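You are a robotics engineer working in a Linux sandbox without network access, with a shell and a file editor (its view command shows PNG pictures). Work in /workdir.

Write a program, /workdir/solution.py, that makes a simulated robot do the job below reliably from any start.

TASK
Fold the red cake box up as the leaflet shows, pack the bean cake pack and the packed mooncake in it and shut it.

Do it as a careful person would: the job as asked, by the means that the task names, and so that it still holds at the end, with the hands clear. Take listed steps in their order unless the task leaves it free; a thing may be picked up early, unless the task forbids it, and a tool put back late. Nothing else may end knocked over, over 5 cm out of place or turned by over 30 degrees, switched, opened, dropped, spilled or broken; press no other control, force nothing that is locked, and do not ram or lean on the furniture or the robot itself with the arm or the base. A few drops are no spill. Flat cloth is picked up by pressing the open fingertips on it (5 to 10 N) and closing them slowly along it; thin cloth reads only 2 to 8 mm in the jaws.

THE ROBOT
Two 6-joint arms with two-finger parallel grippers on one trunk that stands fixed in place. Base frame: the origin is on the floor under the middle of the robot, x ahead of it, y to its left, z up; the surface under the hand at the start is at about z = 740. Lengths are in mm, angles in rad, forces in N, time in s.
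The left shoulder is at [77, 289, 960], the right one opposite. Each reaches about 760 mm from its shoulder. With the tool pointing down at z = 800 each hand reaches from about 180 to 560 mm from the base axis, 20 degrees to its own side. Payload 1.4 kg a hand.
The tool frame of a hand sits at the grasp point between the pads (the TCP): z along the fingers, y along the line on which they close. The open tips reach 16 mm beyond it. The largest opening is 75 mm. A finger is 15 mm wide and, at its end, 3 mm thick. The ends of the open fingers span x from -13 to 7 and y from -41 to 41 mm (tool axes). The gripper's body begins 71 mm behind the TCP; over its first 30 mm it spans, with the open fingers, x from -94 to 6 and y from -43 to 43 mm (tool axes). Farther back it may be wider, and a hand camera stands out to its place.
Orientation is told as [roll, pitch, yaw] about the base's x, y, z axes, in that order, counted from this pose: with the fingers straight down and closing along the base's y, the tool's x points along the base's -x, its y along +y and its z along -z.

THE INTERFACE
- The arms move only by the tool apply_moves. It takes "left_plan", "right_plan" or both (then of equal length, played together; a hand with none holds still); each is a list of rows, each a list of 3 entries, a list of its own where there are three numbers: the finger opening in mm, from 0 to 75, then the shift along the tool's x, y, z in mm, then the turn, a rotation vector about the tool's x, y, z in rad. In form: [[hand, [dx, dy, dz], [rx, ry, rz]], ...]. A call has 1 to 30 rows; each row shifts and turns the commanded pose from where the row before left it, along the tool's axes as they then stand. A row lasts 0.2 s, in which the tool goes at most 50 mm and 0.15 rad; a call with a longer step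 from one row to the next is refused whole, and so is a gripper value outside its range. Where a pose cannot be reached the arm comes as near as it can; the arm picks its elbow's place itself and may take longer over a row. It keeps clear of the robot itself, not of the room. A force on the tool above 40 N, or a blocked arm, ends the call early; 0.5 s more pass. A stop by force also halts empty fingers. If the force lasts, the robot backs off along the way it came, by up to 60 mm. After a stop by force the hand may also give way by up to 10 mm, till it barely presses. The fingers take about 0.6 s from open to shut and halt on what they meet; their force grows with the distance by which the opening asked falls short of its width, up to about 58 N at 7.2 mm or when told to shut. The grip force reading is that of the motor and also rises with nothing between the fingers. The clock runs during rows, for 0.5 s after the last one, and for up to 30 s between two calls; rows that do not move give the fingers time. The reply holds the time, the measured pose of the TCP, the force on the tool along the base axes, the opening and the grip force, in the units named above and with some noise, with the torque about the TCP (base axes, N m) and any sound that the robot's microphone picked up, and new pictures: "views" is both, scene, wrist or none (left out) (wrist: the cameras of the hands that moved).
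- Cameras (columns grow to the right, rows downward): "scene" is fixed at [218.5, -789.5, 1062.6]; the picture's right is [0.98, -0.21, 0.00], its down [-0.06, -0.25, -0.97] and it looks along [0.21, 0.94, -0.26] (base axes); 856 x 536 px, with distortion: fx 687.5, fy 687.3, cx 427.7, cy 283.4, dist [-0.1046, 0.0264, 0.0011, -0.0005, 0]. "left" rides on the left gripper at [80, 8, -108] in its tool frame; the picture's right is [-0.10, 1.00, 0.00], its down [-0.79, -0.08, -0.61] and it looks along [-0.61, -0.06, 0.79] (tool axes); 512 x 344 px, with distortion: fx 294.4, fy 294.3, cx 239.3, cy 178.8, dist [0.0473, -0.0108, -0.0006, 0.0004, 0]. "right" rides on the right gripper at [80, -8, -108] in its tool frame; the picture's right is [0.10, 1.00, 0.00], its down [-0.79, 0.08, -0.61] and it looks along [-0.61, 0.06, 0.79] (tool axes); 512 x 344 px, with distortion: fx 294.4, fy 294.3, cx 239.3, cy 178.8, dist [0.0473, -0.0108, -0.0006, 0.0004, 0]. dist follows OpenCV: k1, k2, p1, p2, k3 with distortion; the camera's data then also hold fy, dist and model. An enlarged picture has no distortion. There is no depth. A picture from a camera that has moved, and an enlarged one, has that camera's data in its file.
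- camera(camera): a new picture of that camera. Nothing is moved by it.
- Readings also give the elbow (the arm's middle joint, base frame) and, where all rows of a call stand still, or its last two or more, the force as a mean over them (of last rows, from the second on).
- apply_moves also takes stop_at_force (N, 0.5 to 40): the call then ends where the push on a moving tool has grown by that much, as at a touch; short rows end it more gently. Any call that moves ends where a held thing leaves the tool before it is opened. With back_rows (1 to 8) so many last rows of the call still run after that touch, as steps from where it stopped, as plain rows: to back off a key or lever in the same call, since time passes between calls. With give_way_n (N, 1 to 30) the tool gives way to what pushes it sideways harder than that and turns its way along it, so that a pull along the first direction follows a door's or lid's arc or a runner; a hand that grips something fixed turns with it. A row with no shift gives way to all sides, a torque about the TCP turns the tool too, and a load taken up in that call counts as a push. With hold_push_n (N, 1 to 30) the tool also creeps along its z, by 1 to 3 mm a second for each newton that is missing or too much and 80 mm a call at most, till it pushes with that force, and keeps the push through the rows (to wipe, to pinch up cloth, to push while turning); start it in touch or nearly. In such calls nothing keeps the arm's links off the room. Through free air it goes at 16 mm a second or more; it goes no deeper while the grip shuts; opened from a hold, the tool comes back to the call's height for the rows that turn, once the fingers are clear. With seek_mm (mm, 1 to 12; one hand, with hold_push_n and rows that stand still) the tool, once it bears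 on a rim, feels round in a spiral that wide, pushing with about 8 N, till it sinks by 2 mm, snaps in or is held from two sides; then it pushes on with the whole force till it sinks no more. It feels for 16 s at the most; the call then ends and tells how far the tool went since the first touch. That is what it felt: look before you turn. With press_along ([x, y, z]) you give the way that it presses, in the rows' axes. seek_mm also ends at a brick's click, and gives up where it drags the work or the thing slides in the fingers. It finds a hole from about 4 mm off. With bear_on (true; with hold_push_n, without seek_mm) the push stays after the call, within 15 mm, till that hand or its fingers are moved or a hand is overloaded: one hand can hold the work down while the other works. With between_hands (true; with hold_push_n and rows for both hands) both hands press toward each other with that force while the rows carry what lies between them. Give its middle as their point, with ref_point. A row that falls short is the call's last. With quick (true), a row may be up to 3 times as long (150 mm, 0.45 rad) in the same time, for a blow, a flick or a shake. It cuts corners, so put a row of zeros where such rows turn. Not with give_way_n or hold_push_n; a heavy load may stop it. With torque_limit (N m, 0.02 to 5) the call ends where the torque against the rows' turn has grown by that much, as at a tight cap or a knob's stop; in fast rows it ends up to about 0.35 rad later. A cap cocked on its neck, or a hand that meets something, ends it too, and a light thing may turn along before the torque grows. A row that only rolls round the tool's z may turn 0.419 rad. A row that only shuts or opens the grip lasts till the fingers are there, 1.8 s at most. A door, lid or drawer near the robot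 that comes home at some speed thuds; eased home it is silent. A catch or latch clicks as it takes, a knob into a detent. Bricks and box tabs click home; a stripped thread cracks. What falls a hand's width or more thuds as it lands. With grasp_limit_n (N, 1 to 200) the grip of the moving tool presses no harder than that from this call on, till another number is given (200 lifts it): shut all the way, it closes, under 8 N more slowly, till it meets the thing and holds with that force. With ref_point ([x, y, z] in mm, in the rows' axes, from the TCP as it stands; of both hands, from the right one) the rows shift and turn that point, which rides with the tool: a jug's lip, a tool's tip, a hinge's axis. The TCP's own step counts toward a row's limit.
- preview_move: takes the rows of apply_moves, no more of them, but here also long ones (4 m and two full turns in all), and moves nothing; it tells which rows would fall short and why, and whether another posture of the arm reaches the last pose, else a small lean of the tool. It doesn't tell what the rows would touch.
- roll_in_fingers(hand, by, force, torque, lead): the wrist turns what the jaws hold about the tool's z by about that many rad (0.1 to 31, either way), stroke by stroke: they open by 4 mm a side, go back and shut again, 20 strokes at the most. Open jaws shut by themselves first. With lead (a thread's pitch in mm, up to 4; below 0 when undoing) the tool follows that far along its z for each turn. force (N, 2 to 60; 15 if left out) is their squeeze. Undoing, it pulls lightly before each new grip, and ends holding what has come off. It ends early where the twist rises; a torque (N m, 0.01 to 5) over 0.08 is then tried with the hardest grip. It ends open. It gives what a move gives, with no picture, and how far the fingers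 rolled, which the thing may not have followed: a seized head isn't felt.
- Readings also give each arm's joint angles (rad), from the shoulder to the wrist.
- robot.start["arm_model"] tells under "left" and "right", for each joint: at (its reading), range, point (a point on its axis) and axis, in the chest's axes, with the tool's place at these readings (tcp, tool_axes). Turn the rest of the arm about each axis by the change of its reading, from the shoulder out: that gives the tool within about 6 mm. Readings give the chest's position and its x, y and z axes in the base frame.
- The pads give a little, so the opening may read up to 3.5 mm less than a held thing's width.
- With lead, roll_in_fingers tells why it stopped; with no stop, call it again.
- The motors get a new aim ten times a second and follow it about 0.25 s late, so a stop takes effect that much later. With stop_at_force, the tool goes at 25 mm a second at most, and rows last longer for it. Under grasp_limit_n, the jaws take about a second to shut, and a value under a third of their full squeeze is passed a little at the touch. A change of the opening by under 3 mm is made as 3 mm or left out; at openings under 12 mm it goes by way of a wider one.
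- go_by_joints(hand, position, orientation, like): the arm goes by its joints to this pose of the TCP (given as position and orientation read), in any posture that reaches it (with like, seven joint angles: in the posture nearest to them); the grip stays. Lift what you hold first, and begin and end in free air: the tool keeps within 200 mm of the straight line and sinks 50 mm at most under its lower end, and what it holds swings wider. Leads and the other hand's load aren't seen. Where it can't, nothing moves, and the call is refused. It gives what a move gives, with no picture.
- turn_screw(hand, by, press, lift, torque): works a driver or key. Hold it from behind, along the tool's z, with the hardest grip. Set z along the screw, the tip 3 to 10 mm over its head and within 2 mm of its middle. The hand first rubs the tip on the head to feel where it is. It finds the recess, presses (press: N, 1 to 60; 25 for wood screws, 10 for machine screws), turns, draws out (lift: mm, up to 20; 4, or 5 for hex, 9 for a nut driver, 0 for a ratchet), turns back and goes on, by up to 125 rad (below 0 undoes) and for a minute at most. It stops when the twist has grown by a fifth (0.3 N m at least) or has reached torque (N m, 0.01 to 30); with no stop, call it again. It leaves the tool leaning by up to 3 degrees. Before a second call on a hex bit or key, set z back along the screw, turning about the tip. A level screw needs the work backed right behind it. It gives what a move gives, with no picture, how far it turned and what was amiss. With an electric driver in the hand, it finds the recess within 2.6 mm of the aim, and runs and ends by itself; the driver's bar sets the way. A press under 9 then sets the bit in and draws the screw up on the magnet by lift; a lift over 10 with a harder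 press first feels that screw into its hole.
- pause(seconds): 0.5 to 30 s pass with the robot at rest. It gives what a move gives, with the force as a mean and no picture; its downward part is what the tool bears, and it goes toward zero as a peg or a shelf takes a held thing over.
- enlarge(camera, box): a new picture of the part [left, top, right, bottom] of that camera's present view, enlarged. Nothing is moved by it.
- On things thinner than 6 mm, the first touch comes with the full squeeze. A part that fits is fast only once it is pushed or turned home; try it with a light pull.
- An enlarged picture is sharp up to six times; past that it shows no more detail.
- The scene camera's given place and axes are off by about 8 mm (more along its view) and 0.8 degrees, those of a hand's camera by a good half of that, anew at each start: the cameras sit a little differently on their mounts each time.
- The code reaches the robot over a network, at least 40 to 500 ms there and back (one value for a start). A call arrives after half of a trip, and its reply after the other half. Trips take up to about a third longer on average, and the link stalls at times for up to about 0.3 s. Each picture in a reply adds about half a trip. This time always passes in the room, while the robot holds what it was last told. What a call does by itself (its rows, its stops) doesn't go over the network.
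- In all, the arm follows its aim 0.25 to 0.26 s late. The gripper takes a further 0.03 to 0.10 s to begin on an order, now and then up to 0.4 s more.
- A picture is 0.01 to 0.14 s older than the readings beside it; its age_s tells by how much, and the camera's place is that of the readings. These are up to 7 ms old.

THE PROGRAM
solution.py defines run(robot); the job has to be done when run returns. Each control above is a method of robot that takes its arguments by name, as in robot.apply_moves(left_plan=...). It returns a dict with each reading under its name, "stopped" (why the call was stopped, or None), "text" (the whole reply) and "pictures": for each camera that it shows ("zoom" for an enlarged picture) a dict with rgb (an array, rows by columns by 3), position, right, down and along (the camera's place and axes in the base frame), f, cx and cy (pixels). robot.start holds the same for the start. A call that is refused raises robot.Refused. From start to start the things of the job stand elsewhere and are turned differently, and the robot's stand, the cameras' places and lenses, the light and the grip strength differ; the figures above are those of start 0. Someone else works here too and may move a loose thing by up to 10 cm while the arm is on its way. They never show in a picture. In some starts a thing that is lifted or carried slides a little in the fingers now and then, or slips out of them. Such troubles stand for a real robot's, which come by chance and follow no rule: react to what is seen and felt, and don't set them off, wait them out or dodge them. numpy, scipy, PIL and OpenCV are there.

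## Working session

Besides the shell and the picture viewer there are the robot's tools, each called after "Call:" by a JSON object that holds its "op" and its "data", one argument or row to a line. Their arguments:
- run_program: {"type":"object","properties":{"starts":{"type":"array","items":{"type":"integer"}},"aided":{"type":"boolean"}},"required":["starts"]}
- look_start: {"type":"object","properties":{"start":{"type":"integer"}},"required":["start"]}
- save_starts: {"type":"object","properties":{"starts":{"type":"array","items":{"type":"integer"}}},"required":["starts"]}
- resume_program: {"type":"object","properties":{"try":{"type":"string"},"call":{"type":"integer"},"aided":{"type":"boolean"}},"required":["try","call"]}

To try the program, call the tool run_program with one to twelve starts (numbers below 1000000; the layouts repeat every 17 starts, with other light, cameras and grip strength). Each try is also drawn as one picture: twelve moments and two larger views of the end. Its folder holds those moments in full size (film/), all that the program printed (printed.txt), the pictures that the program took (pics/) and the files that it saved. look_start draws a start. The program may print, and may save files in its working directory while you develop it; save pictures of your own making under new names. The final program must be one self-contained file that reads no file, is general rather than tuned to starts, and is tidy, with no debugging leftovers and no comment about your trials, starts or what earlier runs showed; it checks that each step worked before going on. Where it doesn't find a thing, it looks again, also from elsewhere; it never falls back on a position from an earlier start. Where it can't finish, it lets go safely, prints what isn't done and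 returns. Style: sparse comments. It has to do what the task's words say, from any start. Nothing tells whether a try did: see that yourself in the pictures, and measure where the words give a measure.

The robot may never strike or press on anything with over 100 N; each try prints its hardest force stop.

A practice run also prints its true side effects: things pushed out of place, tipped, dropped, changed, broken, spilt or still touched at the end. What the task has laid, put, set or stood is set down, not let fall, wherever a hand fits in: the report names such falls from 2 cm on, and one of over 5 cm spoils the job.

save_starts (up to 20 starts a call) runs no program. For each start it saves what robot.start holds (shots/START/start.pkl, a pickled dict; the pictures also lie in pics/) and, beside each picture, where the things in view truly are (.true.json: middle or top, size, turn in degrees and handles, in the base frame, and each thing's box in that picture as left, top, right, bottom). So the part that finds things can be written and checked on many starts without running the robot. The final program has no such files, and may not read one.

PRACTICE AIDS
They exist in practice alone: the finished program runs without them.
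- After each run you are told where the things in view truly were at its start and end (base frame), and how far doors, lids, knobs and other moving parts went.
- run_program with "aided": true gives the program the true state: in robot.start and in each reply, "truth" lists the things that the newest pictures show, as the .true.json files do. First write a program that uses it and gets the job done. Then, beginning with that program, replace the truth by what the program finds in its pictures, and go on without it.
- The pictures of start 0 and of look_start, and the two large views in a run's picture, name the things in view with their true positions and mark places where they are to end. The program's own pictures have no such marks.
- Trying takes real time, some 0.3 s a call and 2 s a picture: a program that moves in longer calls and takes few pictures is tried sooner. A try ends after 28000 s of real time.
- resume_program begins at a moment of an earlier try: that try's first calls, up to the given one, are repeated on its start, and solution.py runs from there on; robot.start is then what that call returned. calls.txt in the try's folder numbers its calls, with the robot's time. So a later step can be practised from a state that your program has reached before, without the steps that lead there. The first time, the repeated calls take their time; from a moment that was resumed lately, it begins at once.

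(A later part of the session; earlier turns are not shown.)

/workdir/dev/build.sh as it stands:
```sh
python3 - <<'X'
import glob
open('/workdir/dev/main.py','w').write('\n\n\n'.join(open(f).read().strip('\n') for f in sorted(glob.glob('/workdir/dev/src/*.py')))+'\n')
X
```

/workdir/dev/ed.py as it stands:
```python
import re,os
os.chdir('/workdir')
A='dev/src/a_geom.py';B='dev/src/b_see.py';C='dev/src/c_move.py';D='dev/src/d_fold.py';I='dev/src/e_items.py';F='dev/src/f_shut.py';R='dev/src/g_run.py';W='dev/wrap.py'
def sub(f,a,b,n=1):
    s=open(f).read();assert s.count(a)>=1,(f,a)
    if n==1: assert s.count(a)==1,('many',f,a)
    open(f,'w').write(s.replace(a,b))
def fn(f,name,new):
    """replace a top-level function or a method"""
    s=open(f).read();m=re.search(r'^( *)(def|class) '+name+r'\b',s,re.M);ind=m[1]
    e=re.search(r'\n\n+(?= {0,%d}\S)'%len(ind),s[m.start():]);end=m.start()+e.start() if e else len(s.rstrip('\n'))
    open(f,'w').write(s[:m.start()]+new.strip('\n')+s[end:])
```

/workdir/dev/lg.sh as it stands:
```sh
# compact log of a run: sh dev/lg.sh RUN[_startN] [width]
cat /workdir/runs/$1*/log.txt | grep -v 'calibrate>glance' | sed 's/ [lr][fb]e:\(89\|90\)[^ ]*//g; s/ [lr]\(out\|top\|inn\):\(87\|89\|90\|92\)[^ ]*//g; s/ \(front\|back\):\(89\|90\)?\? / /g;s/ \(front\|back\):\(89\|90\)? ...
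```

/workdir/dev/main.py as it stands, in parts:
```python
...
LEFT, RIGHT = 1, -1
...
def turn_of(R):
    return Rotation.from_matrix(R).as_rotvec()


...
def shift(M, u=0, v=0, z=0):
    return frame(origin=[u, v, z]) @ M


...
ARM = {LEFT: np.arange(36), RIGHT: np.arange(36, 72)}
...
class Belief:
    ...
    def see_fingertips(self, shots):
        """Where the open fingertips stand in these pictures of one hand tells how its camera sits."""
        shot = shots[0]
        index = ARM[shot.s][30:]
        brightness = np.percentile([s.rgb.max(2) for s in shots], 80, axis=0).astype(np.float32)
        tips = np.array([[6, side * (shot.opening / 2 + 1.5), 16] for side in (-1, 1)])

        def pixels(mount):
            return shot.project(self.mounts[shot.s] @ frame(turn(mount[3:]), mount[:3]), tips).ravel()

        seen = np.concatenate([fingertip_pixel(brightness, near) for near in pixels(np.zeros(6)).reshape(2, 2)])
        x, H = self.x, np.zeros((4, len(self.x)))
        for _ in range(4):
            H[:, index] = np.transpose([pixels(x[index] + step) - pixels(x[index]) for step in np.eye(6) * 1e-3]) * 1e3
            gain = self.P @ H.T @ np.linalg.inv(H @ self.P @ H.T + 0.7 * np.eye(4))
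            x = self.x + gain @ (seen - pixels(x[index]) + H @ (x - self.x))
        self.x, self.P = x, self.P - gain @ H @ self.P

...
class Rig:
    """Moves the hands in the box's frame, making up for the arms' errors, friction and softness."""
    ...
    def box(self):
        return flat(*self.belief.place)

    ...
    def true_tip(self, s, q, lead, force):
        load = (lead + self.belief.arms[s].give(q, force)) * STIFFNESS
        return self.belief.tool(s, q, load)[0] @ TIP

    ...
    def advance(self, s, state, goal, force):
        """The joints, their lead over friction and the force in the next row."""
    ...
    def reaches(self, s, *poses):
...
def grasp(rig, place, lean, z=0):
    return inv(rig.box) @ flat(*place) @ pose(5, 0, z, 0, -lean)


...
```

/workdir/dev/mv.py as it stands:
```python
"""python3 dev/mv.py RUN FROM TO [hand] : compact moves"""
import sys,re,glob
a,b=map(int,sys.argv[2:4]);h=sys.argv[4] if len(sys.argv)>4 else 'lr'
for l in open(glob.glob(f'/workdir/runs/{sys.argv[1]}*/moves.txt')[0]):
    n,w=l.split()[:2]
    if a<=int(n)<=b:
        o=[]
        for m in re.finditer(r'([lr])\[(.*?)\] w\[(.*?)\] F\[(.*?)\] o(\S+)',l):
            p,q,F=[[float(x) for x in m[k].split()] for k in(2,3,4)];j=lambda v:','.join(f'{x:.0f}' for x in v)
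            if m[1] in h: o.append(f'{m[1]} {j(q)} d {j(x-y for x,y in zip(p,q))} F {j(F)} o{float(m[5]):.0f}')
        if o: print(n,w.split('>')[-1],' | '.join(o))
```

```bash
cd /workdir; ls runs/118_start118 | head -80 | tr '\n' ' '; cat dev/wrap.py | cut -c1-220; sed -n 335,362p runs/118_start118/calls.txt | cut -c1-300
```

```text
belief0.pkl cake_0011_b.pkl cake_0011_p.pkl cake_0013_b.pkl cake_0017_b.pkl cake_0019_b.pkl cake_0031_b.pkl cake_0034_p.pkl cake_0038_p.pkl cake_0040_p.pkl cake_0052_p.pkl cake_0339_b.pkl cake_0343_b.pkl cake_0345_b.pkl cake_0357_b.pkl cake_0361_b.pkl cake_0363_b.pkl cake_0375_b.pkl cake_0379_b.pkl cake_0381_b.pkl cake_0393_b.pkl cake_0397_b.pkl cake_0399_b.pkl cake_0411_b.pkl cake_0415_b.pkl cake_0417_b.pkl cake_0429_b.pkl calls.txt ck_0056.pkl ck_0061.pkl ck_0099.pkl ck_0112.pkl ck_0133.pkl ck_0139.pkl ck_0149.pkl ck_0154.pkl ck_0170.pkl ck_0188.pkl ck_0194.pkl ck_0198.pkl ck_0205.pkl ck_0212.pkl ck_0222.pkl ck_0229.pkl ck_0235.pkl ck_0257.pkl ck_0264.pkl ck_0270.pkl ck_0276.pkl ck_0283.pkl ck_0294.pkl ck_0304.pkl ck_0326.pkl ck_0330.pkl ck_0337.pkl film film.png log.txt moves.txt pics printed.txt see_0011_001.pkl see_0056_002.pkl see_0061_003.pkl see_0063_004.pkl see_0065_005.pkl see_0067_006.pkl see_0069_007.pkl see_0071_008.pkl see_0073_009.pkl see_0075_010.pkl see_0077_011.pkl see_0079_012.pkl see_0082_013.pkl see_0084_014.pkl see_0086_015.pkl see_0088_016.pkl see_0090_017.pkl see_0092_018.pkl see_0094_019.pkl """dev wrapper: counts calls, logs estimate vs truth, saves shots and checkpoints"""
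import sys,os,pickle,glob,traceback,time,copy
import main
from main import *
np.set_printoptions(precision=1,suppress=True,linewidth=200)
TR={'front wall':'front','back wall':'back','lid':'lid','tuck flap':'tuck'}
for w in('left','right'): TR.update({w+' front ear':w+' front ear',w+' back ear':w+' back ear',w+' lid wing':w+' wing',w+' outer wall':w+' outer',w+' wall top':w+' top',w+' inner wall':w+' inner'})
def short(n): return n if ' ' not in n else n[0]+(''.join(x[0] for x in n.split()[1:]) if 'ear' in n else n.split()[1][:3])
class G: n=0;truth={};log=None;k=0;rig=None;t=0;mock=False;watch=();views='scene'
def where(n=3): return '>'.join([f.name for f in traceback.extract_stack() if f.filename.endswith('main.py') and f.name not in('<lambda>','ensure','held','go','work','send','fold_box','run','build_side','attempt','shut_b
def log(*a):
    print(G.n,*a,file=G.log,flush=True)
class Proxy:
    def __init__(s,r): s.r=r;s.start=r.start;s.Refused=r.Refused
    def __getattr__(s,k):
        def f(**kw):
            w=k=='apply_moves' and not G.mock and any(x in where(9) for x in G.watch) and 'look' not in where() and 'hold_box' not in where() and 'let_go' not in where()
            if w: kw['views']=G.views
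            r=getattr(s.r,k)(**kw);G.n+=1;G.t=r.get('time',G.t)
            if k=='apply_moves':
                G.truth={}
                if r.get('heard') or r['stopped'] or any('out of reach' in x for x in r): log('   !!',where(),r.get('heard'),r['stopped'],[f'{a} {b}' for a,b in r.items() if 'out of reach' in a])
                odd={a:b for a,b in r.items() if not a.startswith(('left_','right_','chest')) and 'allow a turn' not in a and 'stop' not in a and a not in('time','stopped','text','pictures','truth','heard') and 'out of r
                if odd: log('   ??',where(),odd)
                G.text=r['text']
            G.truth.update({t['name']:t for t in r.get('truth',[])})
            if w: log('   w',where(),*[f'{short(n)}:{a:.0f}' for n,a in true_angles(G.truth).items() if abs(a)>2.5 and (abs(a-90)>3 or n in('lid','tuck','back','front') or 'wing' in n)],*[f"{n[:4]}{np.round(t['centre']).
            return r
        return f
def true_angles(T): return {TR[n[13:]]:t['now'] for n,t in T.items() if 'now' in t and n[13:] in TR}
def report(b,T):
    t=T.get('red cake box');A=true_angles(T);o=f'{b.place.round()}'
    if t:
        o+=f" d{(b.place-[*t['centre'][:2],(t['yaw']+270)%360-180]).round()}"+(f" tilt{t['tilt']}" if t['tilt'] else '')
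    if abs(b.x[TILT])>1.5: o+=f' T{b.x[TILT]:.0f}'
    o=o.replace('.','')
    for n in CREASES:
        e=b[n];a=A.get(n)
        if abs(e)>2.5 or (a and abs(a)>2.5): o+=f' {short(n)}:{e:.0f}'+(f'~{b.sd(n):.0f}' if b.sd(n)>2 else '')+('?' if a is None else f'({a:.0f})' if abs(a-e)>2.5 else '')
    return o
_see=Belief.see
def see(b,shots,*a,**k):
    pre=b.x.copy(),b.P.astype(np.float64).copy(),dict(b.last_q);t=time.time();ok=_see(b,shots,*a,**k);G.k+=1
    S=[]
    for s in shots: c=copy.copy(s);c.rgb=cv2.imencode('.png',s.rgb.round().clip(0,255).astype(np.uint8))[1];S.append(c)
    pickle.dump(dict(fixed=set(b.fixed),pre=pre,post=b.x,shots=S,a=a,k=k,truth=G.truth,where=where(),ok=ok,n=G.n),open(f'see_{G.n:04d}_{G.k:03d}.pkl','wb'))
    h,d,_=np.sum(b.support(shots,b.x),1)
    log(where(),''.join(HAND[s.s][0] for s in shots),'' if ok else 'NO',f'{h:.0f}/{d:.0f}',report(b,G.truth),f'{time.time()-t:.0f}s');return ok
_see_cake=main.see_cake
def see_cake_(rig,cake,shots):
    ok=_see_cake(rig,cake,shots);t=G.truth.get(cake.name);p=rig.cakes.get(cake)
    if G.mock: return ok
    L=[f'{sc:.2f}' for s in shots for sc,_ in cake.sightings(s,rig.belief.camera(s)[0],p) if sc>.4]
    log(where(),cake.name[:4],L,'NO' if not ok else f'{p.round()} box{offset_to(rig,p).round()}',f"d{(p[:2]-t['centre'][:2]).round()} {(p[2]-t['yaw']+cake.period/2)%cake.period-cake.period/2:.0f}" if t and ok else t and 
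    S=[]
    for s in shots: c=copy.copy(s);c.rgb=cv2.imencode('.png',s.rgb.round().clip(0,255).astype(np.uint8))[1];S.append((c,rig.belief.camera(s)[0]))
    pickle.dump(dict(shots=S,cake=cake.name,truth=t),open(f'cake_{G.n:04d}_{cake.name[0]}.pkl','wb'));return ok
_look=main.look
def look_(rig,*c,**k):
    r=_look(rig,*c,**k);checkpoint(rig);return r
def checkpoint(rig):
    if G.mock: return
    d={k:v for k,v in rig.__dict__.items() if k!='robot'};d['reply']={k:v for k,v in rig.reply.items() if k not in('pictures',)}
    d['cakes']={c.name:p for c,p in rig.cakes.items()}
    if d.pop('table_shots'):
        if not os.path.exists('table.pkl'): pickle.dump(rig.table_shots,open('table.pkl','wb'))
        d['table']=os.path.basename(os.getcwd())
    pickle.dump(d,open(f'ck_{G.n:04d}.pkl','wb'))
_go=Rig.go
def go(rig,ways,*a,**k):
    try: _go(rig,ways,*a,**k)
    finally:
        if not G.mock: print(G.n,where(),*[f'{HAND[s][0]}{rig.tip(s)[:3,3].round()} w{rig.planned(s)[:3,3].round()} F{-rig.box[:3,:3].T@rig.reply[HAND[s]+"_force"]} o{rig.gap(s)}' for s in ways],file=G.moves,flush=True)
def load(robot,ck):
    run,n=ck;f=glob.glob(f'/workdir/runs/{run}*/ck_{n:04d}.pkl')[0]
    rig=Rig.__new__(Rig);rig.__dict__.update(pickle.load(open(f,'rb')));rig.robot=robot;G.n=n
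    if not hasattr(rig.belief,'fixed'): rig.belief.fixed=set()
    rig.cakes={c:rig.__dict__.get('cakes',{})[c.name] for c in (BEAN,MOONCAKE) if c.name in rig.__dict__.get('cakes',{})}
    rig.table_shots=[];rig.__dict__.setdefault('adrift',{1,-1})
    if hasattr(rig,'table'): rig.table_shots=pickle.load(open(f'/workdir/runs/{rig.table}/table.pkl','rb'))
    d=max(np.abs(np.subtract(rig.reply[h+'_position'],robot.start[h+'_position'])).max() for h in HAND.values() if h+'_position' in robot.start) if 'left_position' in robot.start and not G.mock else 0
    if d>3: print('replay differs',d)
    return rig
def run(robot,plan,ck=None):
    G.log=open('log.txt','w');G.moves=open('moves.txt','w');G.n=G.k=0;t=time.time()
    if not G.mock: Belief.see=see
    main.wrap_tell=(lambda *a:0) if G.mock else tell;main.look=look_;main.see_cake=see_cake_;Rig.go=go;robot=Proxy(robot)
    rig=G.rig=load(robot,ck) if ck else Rig(robot)
    if not G.mock: pickle.dump(rig.belief,open('belief0.pkl','wb'))
    try: plan(rig)
    except Trouble as e: print('TROUBLE',e,[f.name for f in traceback.extract_tb(e.__traceback__)][2:])
    print('calls',G.n,'t',G.t,'real',round(time.time()-t))
def tell(rig,t,*cams):
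    for c in cams or ('scene',): rig.robot.camera(camera=c)
    T=G.truth['red cake box'];A=true_angles(G.truth)
    log(t,T['centre'],T['yaw'],T['tilt'],*[f'{short(n)}:{a:.0f}' for n,a in A.items() if n in('lid','tuck') or 'wing' in n],*[f'{HAND[s][0]}{rig.tip(s)[:3,3].round()} w{rig.planned(s)[:3,3].round()} F{-rig.box[:3,:3].T@r
335 732.1 s apply_moves
336 732.2 s camera
337 732.5 s camera
338 737.7 s apply_moves
339 737.9 s camera
340 738.3 s preview_move
341 738.6 s preview_move
342 741.0 s apply_moves
343 741.2 s camera
344 743.3 s apply_moves
345 743.4 s camera
346 744.9 s apply_moves
347 746.2 s apply_moves
348 749.6 s apply_moves
349 750.6 s apply_moves
350 752.1 s apply_moves
351 753.7 s apply_moves
352 754.6 s apply_moves
353 755.9 s apply_moves
354 756.8 s apply_moves
355 759.1 s apply_moves
356 761.0 s apply_moves
357 761.2 s camera
358 761.7 s preview_move
359 761.9 s preview_move
360 764.2 s apply_moves
361 764.4 s camera
362 766.5 s apply_moves
```

```bash
cd /workdir; cat dev/src/a_geom.py
```

```text
"""Folds the cake box, packs the bean cake pack and the mooncake in it and shuts it.

Poses are those of the fingertips in the box's frame: u from front wall to lid, v to the left, z up from the table.
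Lengths are in mm, forces in N and, outside the kinematics, angles in degrees.
"""
import copy
import re
from collections import namedtuple
from contextlib import suppress
from typing import NamedTuple

import cv2
import numpy as np
from scipy.optimize import lsq_linear
from scipy.spatial.transform import Rotation

LEFT, RIGHT = 1, -1
HAND = {LEFT: 'left', RIGHT: 'right'}
TABLE = 740.0
UP = np.array([0, 0, 1.0])
DEG = np.pi / 180
FINGERS_DOWN = np.diag([-1.0, 1, -1])


class Trouble(Exception):
    pass


def frame(rotation=np.eye(3), origin=(0, 0, 0)):
    M = np.eye(4)
    M[:3, :3], M[:3, 3] = rotation, origin
    return M


def inv(M):
    return frame(M[:3, :3].T, -M[:3, :3].T @ M[:3, 3])


def apply(M, points):
    return np.asarray(points, float) @ M[:3, :3].T + M[:3, 3]


def turn(vector):
    return cv2.Rodrigues(np.asarray(vector, float))[0]


def turn_of(R):
    return Rotation.from_matrix(R).as_rotvec()


def cos_sin(angle):
    return np.cos(angle * DEG), np.sin(angle * DEG)


def flat(x, y, yaw, z=TABLE):
    return frame(turn(yaw * DEG * UP), [x, y, z])


def xy_yaw(M):
    return np.array([M[0, 3], M[1, 3], np.arctan2(M[1, 0], M[0, 0]) / DEG])


def pose(u, v, z, yaw=0, pitch=0, roll=0):
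    return frame(Rotation.from_euler('xyz', [roll, pitch, yaw], degrees=True).as_matrix() @ FINGERS_DOWN, [u, v, z])


def sided(s, u, v, z, yaw=0, pitch=0, roll=0):
    """A pose of the left hand, mirrored for the right one."""
    return pose(u, s * v, z, s * yaw, pitch, s * roll)


def rolled(s, place, roll, pitch):
    """The pads stay parallel to the box's sides while the wrist leans outward."""
    return frame(turn([-s * roll * DEG, 0, 0]), place) @ pose(0, 0, 0, 0, pitch)


def leaning(s, u, v, z, lean=30, yaw=-90):
    return sided(s, u, v, z, yaw, -lean)


def shift(M, u=0, v=0, z=0):
    return frame(origin=[u, v, z]) @ M


def between(A, B, t):
    return frame(A[:3, :3] @ turn(t * turn_of(A[:3, :3].T @ B[:3, :3])), A[:3, 3] + t * (B[:3, 3] - A[:3, 3]))


def lookup(x, xs, rows):
    return [np.interp(x, xs, column) for column in np.array(rows, float).T]


def hinges(points, axes):
    """Twists (velocity at the origin, spin) of turns about these axes, as columns."""
    axes = np.atleast_2d(axes)
    return np.vstack([np.cross(points, axes).T, axes.T])


def slides(axes):
    return np.vstack([np.transpose(axes), np.zeros((3, len(axes)))])


# ---------------------------------------------------------------- the arms

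JOINTS = [0, 1, 3, 4, 5, 6]
TIP = frame(origin=[-1, 0, 16])
STIFFNESS = np.array([80, 80, 80, 10, 10, 10.0])
LAG_UP = np.array([5, 10, 8, 7, 8, 6]) * 1e-3
LAG_DOWN = np.array([5, 16, 6, 10, 7, 7]) * 1e-3


class Arm:
    def __init__(self, start, s):
        model = start['arm_model'][HAND[s]]
        chest = frame(np.array(start['chest axes']).T, start['chest position'])
        self.zero = np.array(model['at'])[JOINTS]
        self.range = np.array(model['range'])[JOINTS]
        self.points = apply(chest, model['point'])[JOINTS]
        axes = np.array(model['axis'])[JOINTS] @ chest[:3, :3].T
        self.axes = axes / np.linalg.norm(axes, axis=1)[:, None]
        self.home = chest @ frame(Rotation.from_matrix(np.array(model['tool_axes']).T).as_matrix(), model['tcp'])

    def chain(self, q):
        """The tool's pose, and each joint's point and axis."""
        R, p, points, axes = np.eye(3), np.zeros(3), [], []
        for point, axis, angle in zip(self.points, self.axes, q - self.zero):
            points.append(R @ point + p)
            axes.append(R @ axis)
            R = R @ turn(axis * angle)
            p = points[-1] - R @ point
        return frame(R, p) @ self.home, np.array(points), np.array(axes)

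    def tool(self, q):
        return self.chain(q)[0]

    def jacobian(self, q, at=TIP):
        M, points, axes = self.chain(q)
        M = M @ at
        return M, hinges(points - M[:3, 3], axes)

    def give(self, q, force):
        """How far the joints' aims must lead for the fingertips to push with this force."""
        return self.jacobian(q)[1][:3].T @ force / 1000 / STIFFNESS

    def solve(self, goal, q, force):
        """Joints that bring the fingertips to the goal; the orientation yields at the joints' limits."""
        give = self.give(q, force)
        low = self.range[:, 0] + 0.05 - np.minimum(give, 0) + [0, 0, 0.45, 0, 0, 0]
        high = self.range[:, 1] - 0.05 - np.maximum(give, 0)
        q = np.clip(q, low, high)
        for _ in range(40):
            M, J = self.jacobian(q)
            J[3:] *= 30
            error = np.r_[goal[:3, 3] - M[:3, 3], 30 * turn_of(goal[:3, :3] @ M[:3, :3].T)]
            step = np.linalg.solve(J.T @ J + np.eye(6), J.T @ error)
            if (q + step < low).any() or (q + step > high).any():
                step = lsq_linear(np.vstack([J, np.eye(6)]), np.r_[error, np.zeros(6)], (low - q, high - q), method='bvls').x
            size = np.abs(step).max()
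            q = q + step * 0.3 / max(size, 0.3)
            if size < 2e-5:
                break
        return q, np.linalg.norm(error[:3]), np.linalg.norm(error[3:]) / 30 / DEG


# ---------------------------------------------------------------- the box

def rectangle(u0, u1, v0, v1):
    return [(u0, v0), (u1, v0), (u1, v1), (u0, v1)]


class Panel:
    """A convex piece of the blank, creased along a line through `at`, across the direction `out`."""

    def __init__(self, parent, at, out, corners):
        self.parent, self.at, self.axis = parent, np.array([*at, 0.0]), np.array([out[1], -out[0], 0.0])
        p = np.array(corners, float)
        e = np.roll(p, -1, 0) - p
        self.corners = p if np.sum(p[:, 0] * e[:, 1] - p[:, 1] * e[:, 0]) > 0 else p[::-1]
        self.edges = np.roll(self.corners, -1, 0) - self.corners
        self.normals = self.edges[:, ::-1] * [1, -1] / np.linalg.norm(self.edges, axis=1)[:, None]

    def beyond(self, points):
        return (points @ self.normals.T - (self.normals * self.corners).sum(1)).max(1)


def cut_blank():
    ear = np.array([(64.5, 85), (127, 85), (124.5, 115), (111, 140), (67.5, 140), (64.5, 137)])
    wing = np.array([(131, 77), (242.5, 77), (218.2, 133.4), (180, 133.4), (165, 124), (150, 112), (138, 98), (132, 86)])
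    tuck = [(249.5, 72), (290, 72), (299.5, 68.7), (306.7, 61.7), (309.5, 52)]
    inner = np.array([(-58.5, 163.1), (58.5, 163.1), (55.5, 227.5), (-55.5, 227.5)])
    panels = {
        'base': Panel(None, (0, 0), (1, 0), rectangle(-61.5, 61.5, -88.2, 88.2)),
        'front': Panel('base', (-61.5, 0), (-1, 0), rectangle(-129.3, -61.5, -85, 85)),
        'back': Panel('base', (61.5, 0), (1, 0), rectangle(61.5, 129.6, -85, 85)),
        'lid': Panel('back', (129.6, 0), (1, 0), rectangle(129.6, 249.5, -77, 77)),
        'tuck': Panel('lid', (249.5, 0), (1, 0), tuck + [(u, -v) for u, v in tuck[::-1]]),
    }
    for s, side in HAND.items():
        for name, parent, v, corners in (
                (' front ear', 'front', 85, ear * [-1, 1]), (' back ear', 'back', 85, ear), (' wing', 'lid', 77, wing),
                (' outer', 'base', 88.2, rectangle(-62.7, 62.7, 88.2, 156.3)),
                (' top', side + ' outer', 156.3, rectangle(-59, 59, 156.3, 163.1)), (' inner', side + ' top', 163.1, inner)):
            panels[side + name] = Panel(parent, (0, s * v), (0, s), np.array(corners) * [1, s])
    return panels


PANELS = cut_blank()
CREASES = list(PANELS)[1:]


def fold(angles, base=np.eye(4)):
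    """For each panel, the map from the flat blank's middle plane to its place."""
    F = {'base': base @ frame(origin=1.5 * UP)}
    for name in CREASES:
        panel = PANELS[name]
        R = turn(panel.axis * angles.get(name, 0) * DEG)
        F[name] = F[panel.parent] @ frame(R, panel.at - R @ panel.at)
    return F


def spot(angles, name, u, v, w=0):
    """Where a point of the blank, w off its middle plane, stands with the creases at these angles."""
    return apply(fold(angles)[name], [u, v, w])
```

```bash
cd /workdir; sh dev/build.sh; cat > /tmp/t1.py <<'E'
import sys; sys.path.insert(0,'/workdir/dev')
import pickle, numpy as np, main
from main import *
np.set_printoptions(precision=1,suppress=True,linewidth=200)
class Rb:
    def preview_move(s,**k): return {'text':''}
def load(run,n):
    rig=Rig.__new__(Rig);rig.__dict__.update(pickle.load(open(f'/workdir/runs/{run}/ck_{n:04d}.pkl','rb')));rig.robot=Rb();return rig
if __name__=='__main__':
  rig=load('118_start118',337)
  print(rig.belief.place,rig.places,rig.cakes)
  for lean in (25,12):
    print('lean',lean)
    for y in (-120,-160,-200,-240,-280,-320,-360,-400):
        row=''
        for x in range(300,520,15):
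            M=grasp(rig,(x,y,0),lean)
            row+=' %d:'%x+''.join('01'[rig.reaches(RIGHT,p)] for p in (shift(M,z=60),M,shift(M,-10,0,-14)))
        print(y,row)
  s=RIGHT
  for x in (400,420,438):
    M=grasp(rig,(x,-272,0),25)
    for p in (shift(M,z=60),M,shift(M,-10,0,-14)):
        st=rig.state[s]
        for _ in range(2): st=rig.advance(s,st,rig.box@p,np.zeros(3))
        T=rig.true_tip(s,*st);G=rig.box@p
        print(x,np.degrees(st[0]),np.linalg.norm(T[:3,3]-G[:3,3]).round(1),np.degrees(np.linalg.norm(turn_of(T[:3,:3].T@G[:3,:3]))).round(1))
  print(np.degrees(rig.belief.arms[s].range).T)
E
python3 /tmp/t1.py
```

```text
[396.8  72.2   3.1] ((np.float64(289.1182940443762), np.float64(135.0), 0), (370, np.float64(135.0), 0), (414, 115, 0), (400, 60, 0)) {'bean cake pack': array([ 434., -260.,    2.]), 'packed mooncake': array([ 342.1, -335.1,    1. ])}
lean 25
-120  300:000 315:000 330:000 345:000 360:000 375:000 390:000 405:000 420:000 435:000 450:000 465:000 480:000 495:000 510:000
-160  300:000 315:000 330:000 345:000 360:000 375:000 390:000 405:000 420:000 435:000 450:000 465:000 480:000 495:000 510:000
-200  300:000 315:000 330:000 345:000 360:000 375:000 390:000 405:000 420:000 435:000 450:000 465:000 480:000 495:000 510:000
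-240  300:000 315:000 330:000 345:000 360:000 375:000 390:000 405:000 420:000 435:000 450:000 465:000 480:000 495:000 510:000
-280  300:000 315:000 330:000 345:000 360:000 375:000 390:000 405:000 420:000 435:000 450:000 465:000 480:000 495:000 510:000
-320  300:000 315:000 330:000 345:000 360:000 375:000 390:000 405:000 420:000 435:000 450:000 465:000 480:100 495:100 510:100
-360  300:000 315:000 330:000 345:000 360:000 375:000 390:000 405:000 420:000 435:000 450:000 465:000 480:100 495:100 510:100
-400  300:000 315:000 330:000 345:000 360:000 375:000 390:000 405:000 420:000 435:000 450:000 465:000 480:100 495:100 510:100
lean 12
-120  300:000 315:000 330:000 345:000 360:000 375:000 390:000 405:000 420:000 435:000 450:000 465:000 480:000 495:000 510:000
-160  300:000 315:000 330:000 345:000 360:000 375:000 390:000 405:000 420:000 435:000 450:000 465:000 480:000 495:000 510:000
-200  300:000 315:000 330:000 345:000 360:000 375:000 390:000 405:000 420:000 435:000 450:000 465:000 480:000 495:000 510:000
-240  300:000 315:000 330:000 345:000 360:000 375:000 390:000 405:100 420:100 435:100 450:000 465:000 480:000 495:000 510:000
-280  300:000 315:000 330:000 345:000 360:000 375:000 390:100 405:100 420:100 435:100 450:100 465:100 480:100 495:100 510:100
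-320  300:000 315:000 330:000 345:000 360:000 375:000 390:100 405:100 420:100 435:100 450:100 465:100 480:100 495:100 510:100
-360  300:000 315:000 330:000 345:000 360:000 375:000 390:000 405:100 420:100 435:100 450:100 465:100 480:100 495:100 510:100
-400  300:000 315:000 330:000 345:000 360:000 375:000 390:000 405:100 420:100 435:100 450:100 465:100 480:110 495:110 510:110
400 [  7.7  13.1 130.8   0.5  93.7   6.9] 5.1 0.4
400 [  7.9  24.6 134.5 -14.6  93.8   7.1] 6.8 0.4
400 [  8.   26.4 137.4 -19.4  93.8   7.2] 7.3 0.5
420 [  7.4  16.8 125.7   1.9  93.6   6.6] 4.8 0.4
420 [  7.6  27.5 129.2 -12.2  93.7   6.8] 6.5 0.4
420 [  7.7  29.  132.2 -16.7  93.7   6.9] 7.0 0.4
438 [  7.1  20.1 120.9   3.4  93.6   6.3] 4.6 0.4
438 [  7.3  30.1 124.3 -10.   93.6   6.5] 6.3 0.4
438 [  7.4  31.4 127.3 -14.3  93.6   6.6] 6.8 0.4
[[-148.  -88.    2.  -88.    2. -118.]
 [ 173.  118.  175.   88.  178.  118.]]
```

```bash
cd /workdir; cat > /tmp/t2.py <<'E'
sys_=__import__('sys');sys_.path.insert(0,'/tmp')
from t1 import *
rig=load('118_start118',337);s=RIGHT
print(rig.belief.x[ARM[s]].reshape(6,6)*np.array([57.3,100,1000,57.3,1,1])[:,None])
M=grasp(rig,(438,-272,0),25);st=rig.state[s]
for k in range(8):
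    st=rig.advance(s,st,rig.box@M,np.zeros(3));T=rig.true_tip(s,*st);G=rig.box@M
    print(np.degrees(st[0]),st[1]*1000,T[:3,3]-G[:3,3])
E
python3 /tmp/t2.py; sed -n '/^35[0-7] /p;/^34[2-9] /p' runs/118_start118/moves.txt | cut -c1-200
```

```text
[[-2.7  0.1 -0.3  9.5 -2.4 -2.2]
 [ 0.   1.4  2.6  8.9  7.  -0. ]
 [-1.2 -1.5  0.1  0.1 -7.3 -6.2]
 [ 0.   0.  -0.   0.  -0.1 -0.1]
 [ 2.1  3.7 -3.4 -0.   0.  -0. ]
 [-0.4 -1.8 -0.9 -0.  -0.  -0. ]]
[  9.   33.  116.4  -4.3  91.1   9.7] [ -5.  10.   8. -10.   8.   6.] [22.5 26.9  1.8]
[  7.3  30.1 124.3 -10.   93.6   6.5] [ -5. -16.   8. -10.   8.  -7.] [-0.7  2.6 -5.6]
[  7.1  28.9 124.5  -9.3  93.7   6.1] [ -5. -16.   8.   7.   8.  -7.] [-1.1  0.2 -0.2]
[  7.   29.  124.2  -9.1  93.7   6.1] [ -5.  -11.5  -6.    7.    8.   -7. ] [ 0.1 -0.   0.4]
[  7.   29.1 124.2  -9.1  93.7   6.1] [-4.7 -7.5 -6.   5.9  8.  -6.9] [ 0.2 -0.   0.2]
[  7.   29.1 124.2  -9.1  93.7   6.1] [-4.5 -6.1 -5.5  5.5  8.  -6.8] [0.1 0.  0.1]
[  7.   29.1 124.2  -9.1  93.7   6.1] [-4.5 -5.8 -5.2  5.4  8.  -6.8] [0. 0. 0.]
[  7.   29.1 124.2  -9.1  93.7   6.1] [-4.5 -5.8 -5.1  5.4  8.  -6.8] [0. 0. 0.]
342 packed>set_aside>take r[  28. -338.   38.] w[  28. -339.   36.] F[-2.5 -0.5  0.6] o75.0
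344 packed>set_aside>take r[  30. -339.   14.] w[  28. -339.   11.] F[-0.2  0.5 -1.2] o75.0
346 packed>set_aside>take r[  23. -339.   -1.] w[  30. -339.   -0.] F[ 1.4  0.6 -4.4] o75.0
347 packed>set_aside>take r[  23. -339.    2.] w[  29. -339.    5.] F[-0.1 -0.3  1.3] o75.0
350 packed>set_aside>carry_cake r[  26. -347.   19.] w[  28. -347.   19.] F[ 3.  -0.3 -0.6] o46.6
351 packed>set_aside>carry_cake r[  23. -347.    1.] w[  25. -347.    1.] F[-0.2  0.  -5.5] o46.6
352 packed>set_aside>carry_cake r[  23. -346.    2.] w[  24. -347.    1.] F[-1.  -0.  -1.4] o46.8
355 packed>set_aside>carry_cake r[  -3. -344.  110.] w[  -1. -346.  110.] F[1.  0.1 0.7] o56.7
356 handy>locate>look_down r[ -72. -352.  145.] w[ -71. -353.  147.] F[ 2.1 -1.2 -0.1] o74.8 l[-54. 231. 219.] w[-54. 231. 220.] F[1.6 1.5 0.1] o75.0
```

```bash
cd /workdir; python3 - <<'E'
exec(open('dev/ed.py').read())
sub(C,"""                for _ in range(2):
                    state = self.advance""","""                for _ in range(4):
                    state = self.advance""")
E
sh dev/build.sh; python3 /tmp/t1.py | head -10; sh dev/lg.sh 118_start121 | tail -22 | cut -c1-260; python3 dev/mv.py 118_start121 150 202 | cut -c1-220
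```

```text
[396.8  72.2   3.1] ((np.float64(289.1182940443762), np.float64(135.0), 0), (370, np.float64(135.0), 0), (414, 115, 0), (400, 60, 0)) {'bean cake pack': array([ 434., -260.,    2.]), 'packed mooncake': array([ 342.1, -335.1,    1. ])}
lean 25
-120  300:111 315:111 330:111 345:111 360:111 375:111 390:111 405:111 420:111 435:111 450:111 465:111 480:111 495:111 510:111
-160  300:111 315:111 330:111 345:111 360:111 375:111 390:111 405:111 420:111 435:111 450:111 465:111 480:111 495:111 510:111
-200  300:111 315:111 330:111 345:111 360:111 375:111 390:111 405:111 420:111 435:111 450:111 465:111 480:111 495:111 510:111
-240  300:111 315:111 330:111 345:111 360:111 375:111 390:111 405:111 420:111 435:111 450:111 465:111 480:111 495:111 510:111
-280  300:111 315:111 330:111 345:111 360:111 375:111 390:111 405:111 420:111 435:111 450:111 465:111 480:111 495:111 510:111
-320  300:111 315:111 330:111 345:111 360:111 375:111 390:111 405:111 420:111 435:111 450:111 465:111 480:111 495:111 510:111
-360  300:111 315:111 330:111 345:111 360:111 375:111 390:111 405:111 420:111 435:111 450:111 465:111 480:111 495:111 510:111
-400  300:111 315:111 330:111 345:111 360:111 375:111 390:111 405:111 420:111 435:111 450:111 465:111 480:111 495:111 510:111
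58 locate pack ['0.93', '0.93', '0.62', '0.64'] [ 398. -350.    0.] box[-164. -471.  -20.] d[6. 8.] 0 
62 prepare lr  570/587 [390 148  20] d[ 7 -0  0]
68 drag_blank>shove lr  577/596 [376 139  14] d[ 9 -1  0]
74 drag_blank>shove lr  568/584 [352 132   7] d[ 9 -2  0]
79 drag_blank>shove lr  571/585 [343 133   4] d[ 9 -1  0]
84 drag_blank>shove lr  566/581 [338 134   3] d[ 9 -1  1]
127 bend_wing>lift_edge>glance l  57/82 [339 135   2] d[10 -0  0]
135 bend_wing lr  556/572 [340 134   2] d[11 -1  0] lwin:17? 1s
137 bend_back>glance l  92/102 [340 134   2] d[11 -1  0] lwin:17
146 bend_back lr  504/539 [348 132  -9] d[12 -1  0] back:21? lwin:25? 3s
152 drag_blank>shove lr  476/513 [421 136  -3] d[10  0  0] back:18? lwin:25? 1s
162 bend_front lr  381/433 [426 123 -10] d[10  1 -0] front:23 back:14? lwin:25? 3s
167 drag_blank>shove lr  371/407 [424 136  -1] d[10 -1 -1] front:23 back:16? lwin:25
180 raise_front lr  374/607 [458 138 -19] d[10  1 -0] front:81(55) back:17 lfe:-33~3(0) lwin:25? rfe:-26~3(1) 23s
185 drag_blank>shove lr  340/652 [446 134  -7] d[10 -1 -0] front:81(55) back:17? lfe:-33~3(0) lwin:25? rfe:-26~2(1) 22s
190 drag_blank>shove lr  347/607 [431 136  -4] d[9 0 0] front:80~9(55) back:17? lfe:-33~12(0) lwin:25? rfe:-28~8(1) 26s
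202 raise_front lr  341/623 [432 135  -4] d[ 9 -1  0] front:81~5(52) back:17? lfe:-25~14(0) lwin:25 rfe:-37~3(1) 18s
205 raise_front lr  422/662 [433 135  -4] d[10 -1  0] back:17? lfe:-39~5(0) lwin:25 rfe:-42(1) 2s
224 raise_back lr  308/584 [434 134  -5] d[ 9 -1 -1] back:87? lid:3? lfe:-39~5(0) lbe:-18? lwin:28(25) rfe:-41(1) rbe:-18 24s
233 hold_box>let_go lr  311/611 [431 135  -4] d[10 -1  0] front:90~4? back:86? lid:3? lfe:-39~5(0) lbe:-18 lwin:27(25) rfe:-41(1) rbe:-18? 5s
242 hold_box>let_go lr  309/597 [430 136  -4] d[10 -1  0] front:90~3? back:86? lid:3? lfe:-39~5(0) lbe:-18 lwin:27 rfe:-54~3(1) rbe:-18? 7s
251 hold_box>let_go lr  303/578 [427 137  -3] d[ 8  0 -0] front:90~3? back:85? lid:3? lfe:-39~5(0) lbe:-18 lwin:27(25) rfe:-55~2(1) rbe:-18? 4s
150 look l -70,187,213 d 0,0,-1 F -1,-1,0 o74 | r -70,-187,213 d 0,1,1 F -1,-1,-0 o75
153 bend_front r -98,-36,50 d 0,0,1 F -0,-1,-0 o0 | l 149,170,6 d -3,-2,4 F 4,3,-2 o0
154 press_on r -98,-35,5 d -3,-1,1 F 0,3,-8 o0 | l 151,58,6 d 6,11,0 F -5,-4,2 o0
155 press_on r -98,-35,6 d -3,-2,0 F -0,-0,-13 o0
156 bend_front l -9,58,197 d 4,16,-13 F -5,-4,2 o0
157 bend_front l 128,58,91 d -5,0,-1 F 4,1,-1 o0
158 bend_front r -98,-35,70 d 0,0,-1 F -0,-1,1 o0 | l 152,170,5 d -1,3,4 F -2,-1,0 o0
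159 bend_front l 92,199,131 d 1,1,1 F -5,-3,1 o0
160 look l -70,187,213 d 1,2,2 F -2,-0,-1 o75 | r -70,-187,213 d -2,1,2 F -0,-2,1 o75
163 shove l -2,125,23 d 0,-3,3 F 1,-0,-1 o0 | r 0,-126,23 d -1,1,2 F 0,0,-1 o0
164 shove l -47,133,73 d -2,0,2 F 1,-0,2 o0 | r 26,-105,73 d -2,0,0 F -1,-1,2 o0
165 look l -70,187,213 d -2,-1,-2 F -1,-0,-1 o75 | r -70,-187,213 d 0,1,-1 F -2,0,1 o75
168 raise_front l -139,45,78 d -2,-1,0 F 0,0,-1 o0 | r 18,-56,69 d -3,-1,3 F 4,2,-1 o0
169 press_on r 18,-55,5 d -5,-2,0 F 1,2,-7 o0
170 press_on r 18,-55,5 d -7,-2,-1 F 0,0,-13 o0
171 raise_front l -136,45,8 d -4,0,0 F 2,-1,-1 o0
172 raise_front l -74,45,50 d -7,7,-1 F 4,-2,0 o0 | r 18,-55,5 d -6,-2,-2 F -1,-0,-13 o0
173 raise_front l -25,45,38 d -11,4,-3 F 4,-1,-2 o0 | r 18,-55,5 d -6,-2,-2 F -1,1,-10 o0
174 overfold l -25,45,38 d 6,6,-3 F 3,-0,-1 o0 | r 18,-55,5 d -1,-1,-1 F 0,1,-12 o0
175 overfold l -18,45,29 d 6,8,-7 F 4,-1,-2 o0 | r 18,-55,5 d 1,-3,-1 F -0,0,-9 o0
176 raise_front l -94,44,100 d -3,-1,1 F -1,-0,1 o0 | r 18,-55,5 d 1,-3,-1 F 2,2,-12 o0
177 raise_front r 18,-54,100 d 0,-3,-3 F -3,-1,2 o0
178 look l -70,188,213 d -2,2,1 F 0,-0,1 o74 | r -70,-187,213 d 0,0,2 F -0,-1,-1 o75
181 shove l -2,125,23 d -1,0,1 F 2,0,-2 o0 | r 0,-126,23 d -3,1,3 F 1,1,-2 o0
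182 shove l -83,100,73 d -3,0,0 F -0,1,2 o0 | r 17,-128,73 d 1,-2,-2 F -0,0,2 o0
183 look l -70,187,213 d -4,2,-1 F 0,-0,0 o75 | r -70,-187,213 d -2,-4,-2 F -0,1,0 o75
186 shove l -2,126,23 d -2,-2,3 F 1,1,-2 o0 | r 0,-126,23 d -3,1,2 F -1,-1,-1 o0
187 shove l -59,118,73 d -1,1,1 F -0,0,0 o0 | r -7,-125,73 d -1,-2,0 F 0,0,2 o0
188 look l -70,187,213 d -2,3,0 F -2,0,0 o75 | r -70,-187,213 d -2,2,0 F -2,-2,-2 o75
191 raise_front l -90,45,119 d -4,0,-1 F 2,-1,0 o0 | r 18,-56,69 d -4,1,3 F 5,4,-1 o0
192 press_on r 18,-55,5 d -7,0,-1 F 3,1,-5 o0
193 press_on r 18,-55,4 d -6,-3,-2 F 0,2,-14 o0
194 raise_front l -87,45,50 d -3,-1,-1 F 3,-0,-0 o0
195 raise_front l -66,45,52 d 17,1,5 F -2,-0,-1 o0 | r 18,-55,4 d -8,-2,-2 F 1,1,-14 o0
196 raise_front l -25,45,38 d 13,1,-1 F 3,0,-1 o0 | r 18,-55,4 d -6,-3,-1 F 0,2,-14 o0
197 overfold l -17,45,28 d 12,5,-5 F 1,-1,-1 o0 | r 18,-55,4 d -4,-4,-1 F -0,-0,-13 o0
198 raise_front l -94,44,100 d -2,2,1 F 0,-1,2 o0 | r 18,-55,4 d -4,-4,-1 F 2,3,-14 o0
199 raise_front r 18,-54,100 d -2,0,-2 F -2,-2,1 o0
200 look l -70,188,213 d -5,-1,0 F 1,1,1 o75 | r -70,-187,213 d -1,-1,3 F -3,-2,-1 o75
```

```bash
cd /workdir; cat > /tmp/t3.py <<'E'
import glob,re,collections,numpy as np
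D=collections.defaultdict(list)
for f in sorted(glob.glob('runs/1[01][0-9]_start*/log.txt')):
    for l in open(f):
        m=re.match(r'(\d+) (\S+) (lr|l|r) (NO)? (\d+)/(\d+) (.*)',l)
        if not m or m[3]!='lr': continue
        sh=int(m[5])/max(int(m[6]),50)
        errs=[(n,int(e)-int(a)) for n,e,a in re.findall(r'(\w+):(-?\d+)(?:~\d+)?\((-?\d+)\)',m[7])]
        bad=[(n,d) for n,d in errs if abs(d)>12]
        D[m[2].split('>')[-1]].append((sh,bad,f[5:-8],m[1]))
for k,v in D.items():
    s=np.array([x[0] for x in v]);print(k,len(v),np.percentile(s,[0,5,50]).round(2),'bad',sum(bool(x[1]) for x in v))
print()
for k,v in D.items():
    for x in v:
        if x[0]<0.66 or x[1] and any(n in('front','back','lid','tuck') for n,_ in x[1]): print(k,round(x[0],2),*x[1:])
E
python3 /tmp/t3.py | cut -c1-200
```

```text
look 1297 [0.13 0.68 0.81] bad 50

look 0.76 [('front', 16), ('back', -14)] 107_start37 125
look 0.63 [] 107_start37 389
look 0.61 [] 107_start40 411
look 0.77 [('back', -16)] 108_start47 167
look 0.13 [] 108_start50 255
look 0.66 [] 108_start50 371
look 0.64 [] 108_start50 375
look 0.62 [] 108_start50 457
look 0.63 [] 108_start50 464
look 0.59 [] 108_start50 480
look 0.58 [] 108_start50 516
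look 0.51 [('rwin', -13)] 108_start50 523
look 0.55 [('rwin', -18)] 108_start50 526
look 0.49 [('rwin', -18)] 108_start50 529
look 0.51 [('rwin', -18)] 108_start50 532
look 0.61 [] 108_start50 540
look 0.66 [] 108_start51 367
look 0.69 [('tuck', 21)] 108_start52 437
look 0.61 [] 108_start55 389
look 0.63 [] 108_start55 480
look 0.64 [] 108_start59 444
look 0.65 [] 108_start59 483
look 0.82 [('front', 15)] 108_start61 160
look 0.65 [] 108_start61 229
look 0.65 [] 108_start61 390
look 0.65 [] 108_start61 397
look 0.64 [] 108_start61 416
look 0.62 [] 108_start61 422
look 0.64 [] 108_start61 425
look 0.79 [('front', 21), ('back', -14)] 114_start112 178
look 0.65 [] 114_start112 417
look 0.62 [] 114_start112 423
look 0.64 [('rwin', -13)] 114_start112 426
look 0.66 [] 114_start112 457
look 0.62 [] 114_start112 460
look 0.66 [] 114_start112 463
look 0.66 [] 114_start113 367
look 0.62 [] 114_start113 374
look 0.62 [] 114_start113 393
look 0.64 [] 114_start113 399
look 0.63 [] 118_start114 382
look 0.77 [('back', -14)] 118_start115 166
look 0.64 [] 118_start116 379
look 0.75 [('front', 17)] 118_start119 164
look 0.62 [('front', 26), ('lfe', -33), ('rfe', -27)] 118_start121 180
look 0.52 [('front', 26), ('lfe', -33), ('rfe', -27)] 118_start121 185
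look 0.57 [('front', 25), ('lfe', -33), ('rfe', -29)] 118_start121 190
look 0.55 [('front', 29), ('lfe', -25), ('rfe', -38)] 118_start121 202
look 0.64 [('lfe', -39), ('rfe', -43)] 118_start121 205
look 0.53 [('lfe', -39), ('rfe', -42)] 118_start121 224
look 0.51 [('lfe', -39), ('rfe', -42)] 118_start121 233
look 0.52 [('lfe', -39), ('rfe', -55)] 118_start121 242
look 0.52 [('lfe', -39), ('rfe', -56)] 118_start121 251
look 0.65 [] 118_start123 484
look 0.65 [] 118_start124 393
```

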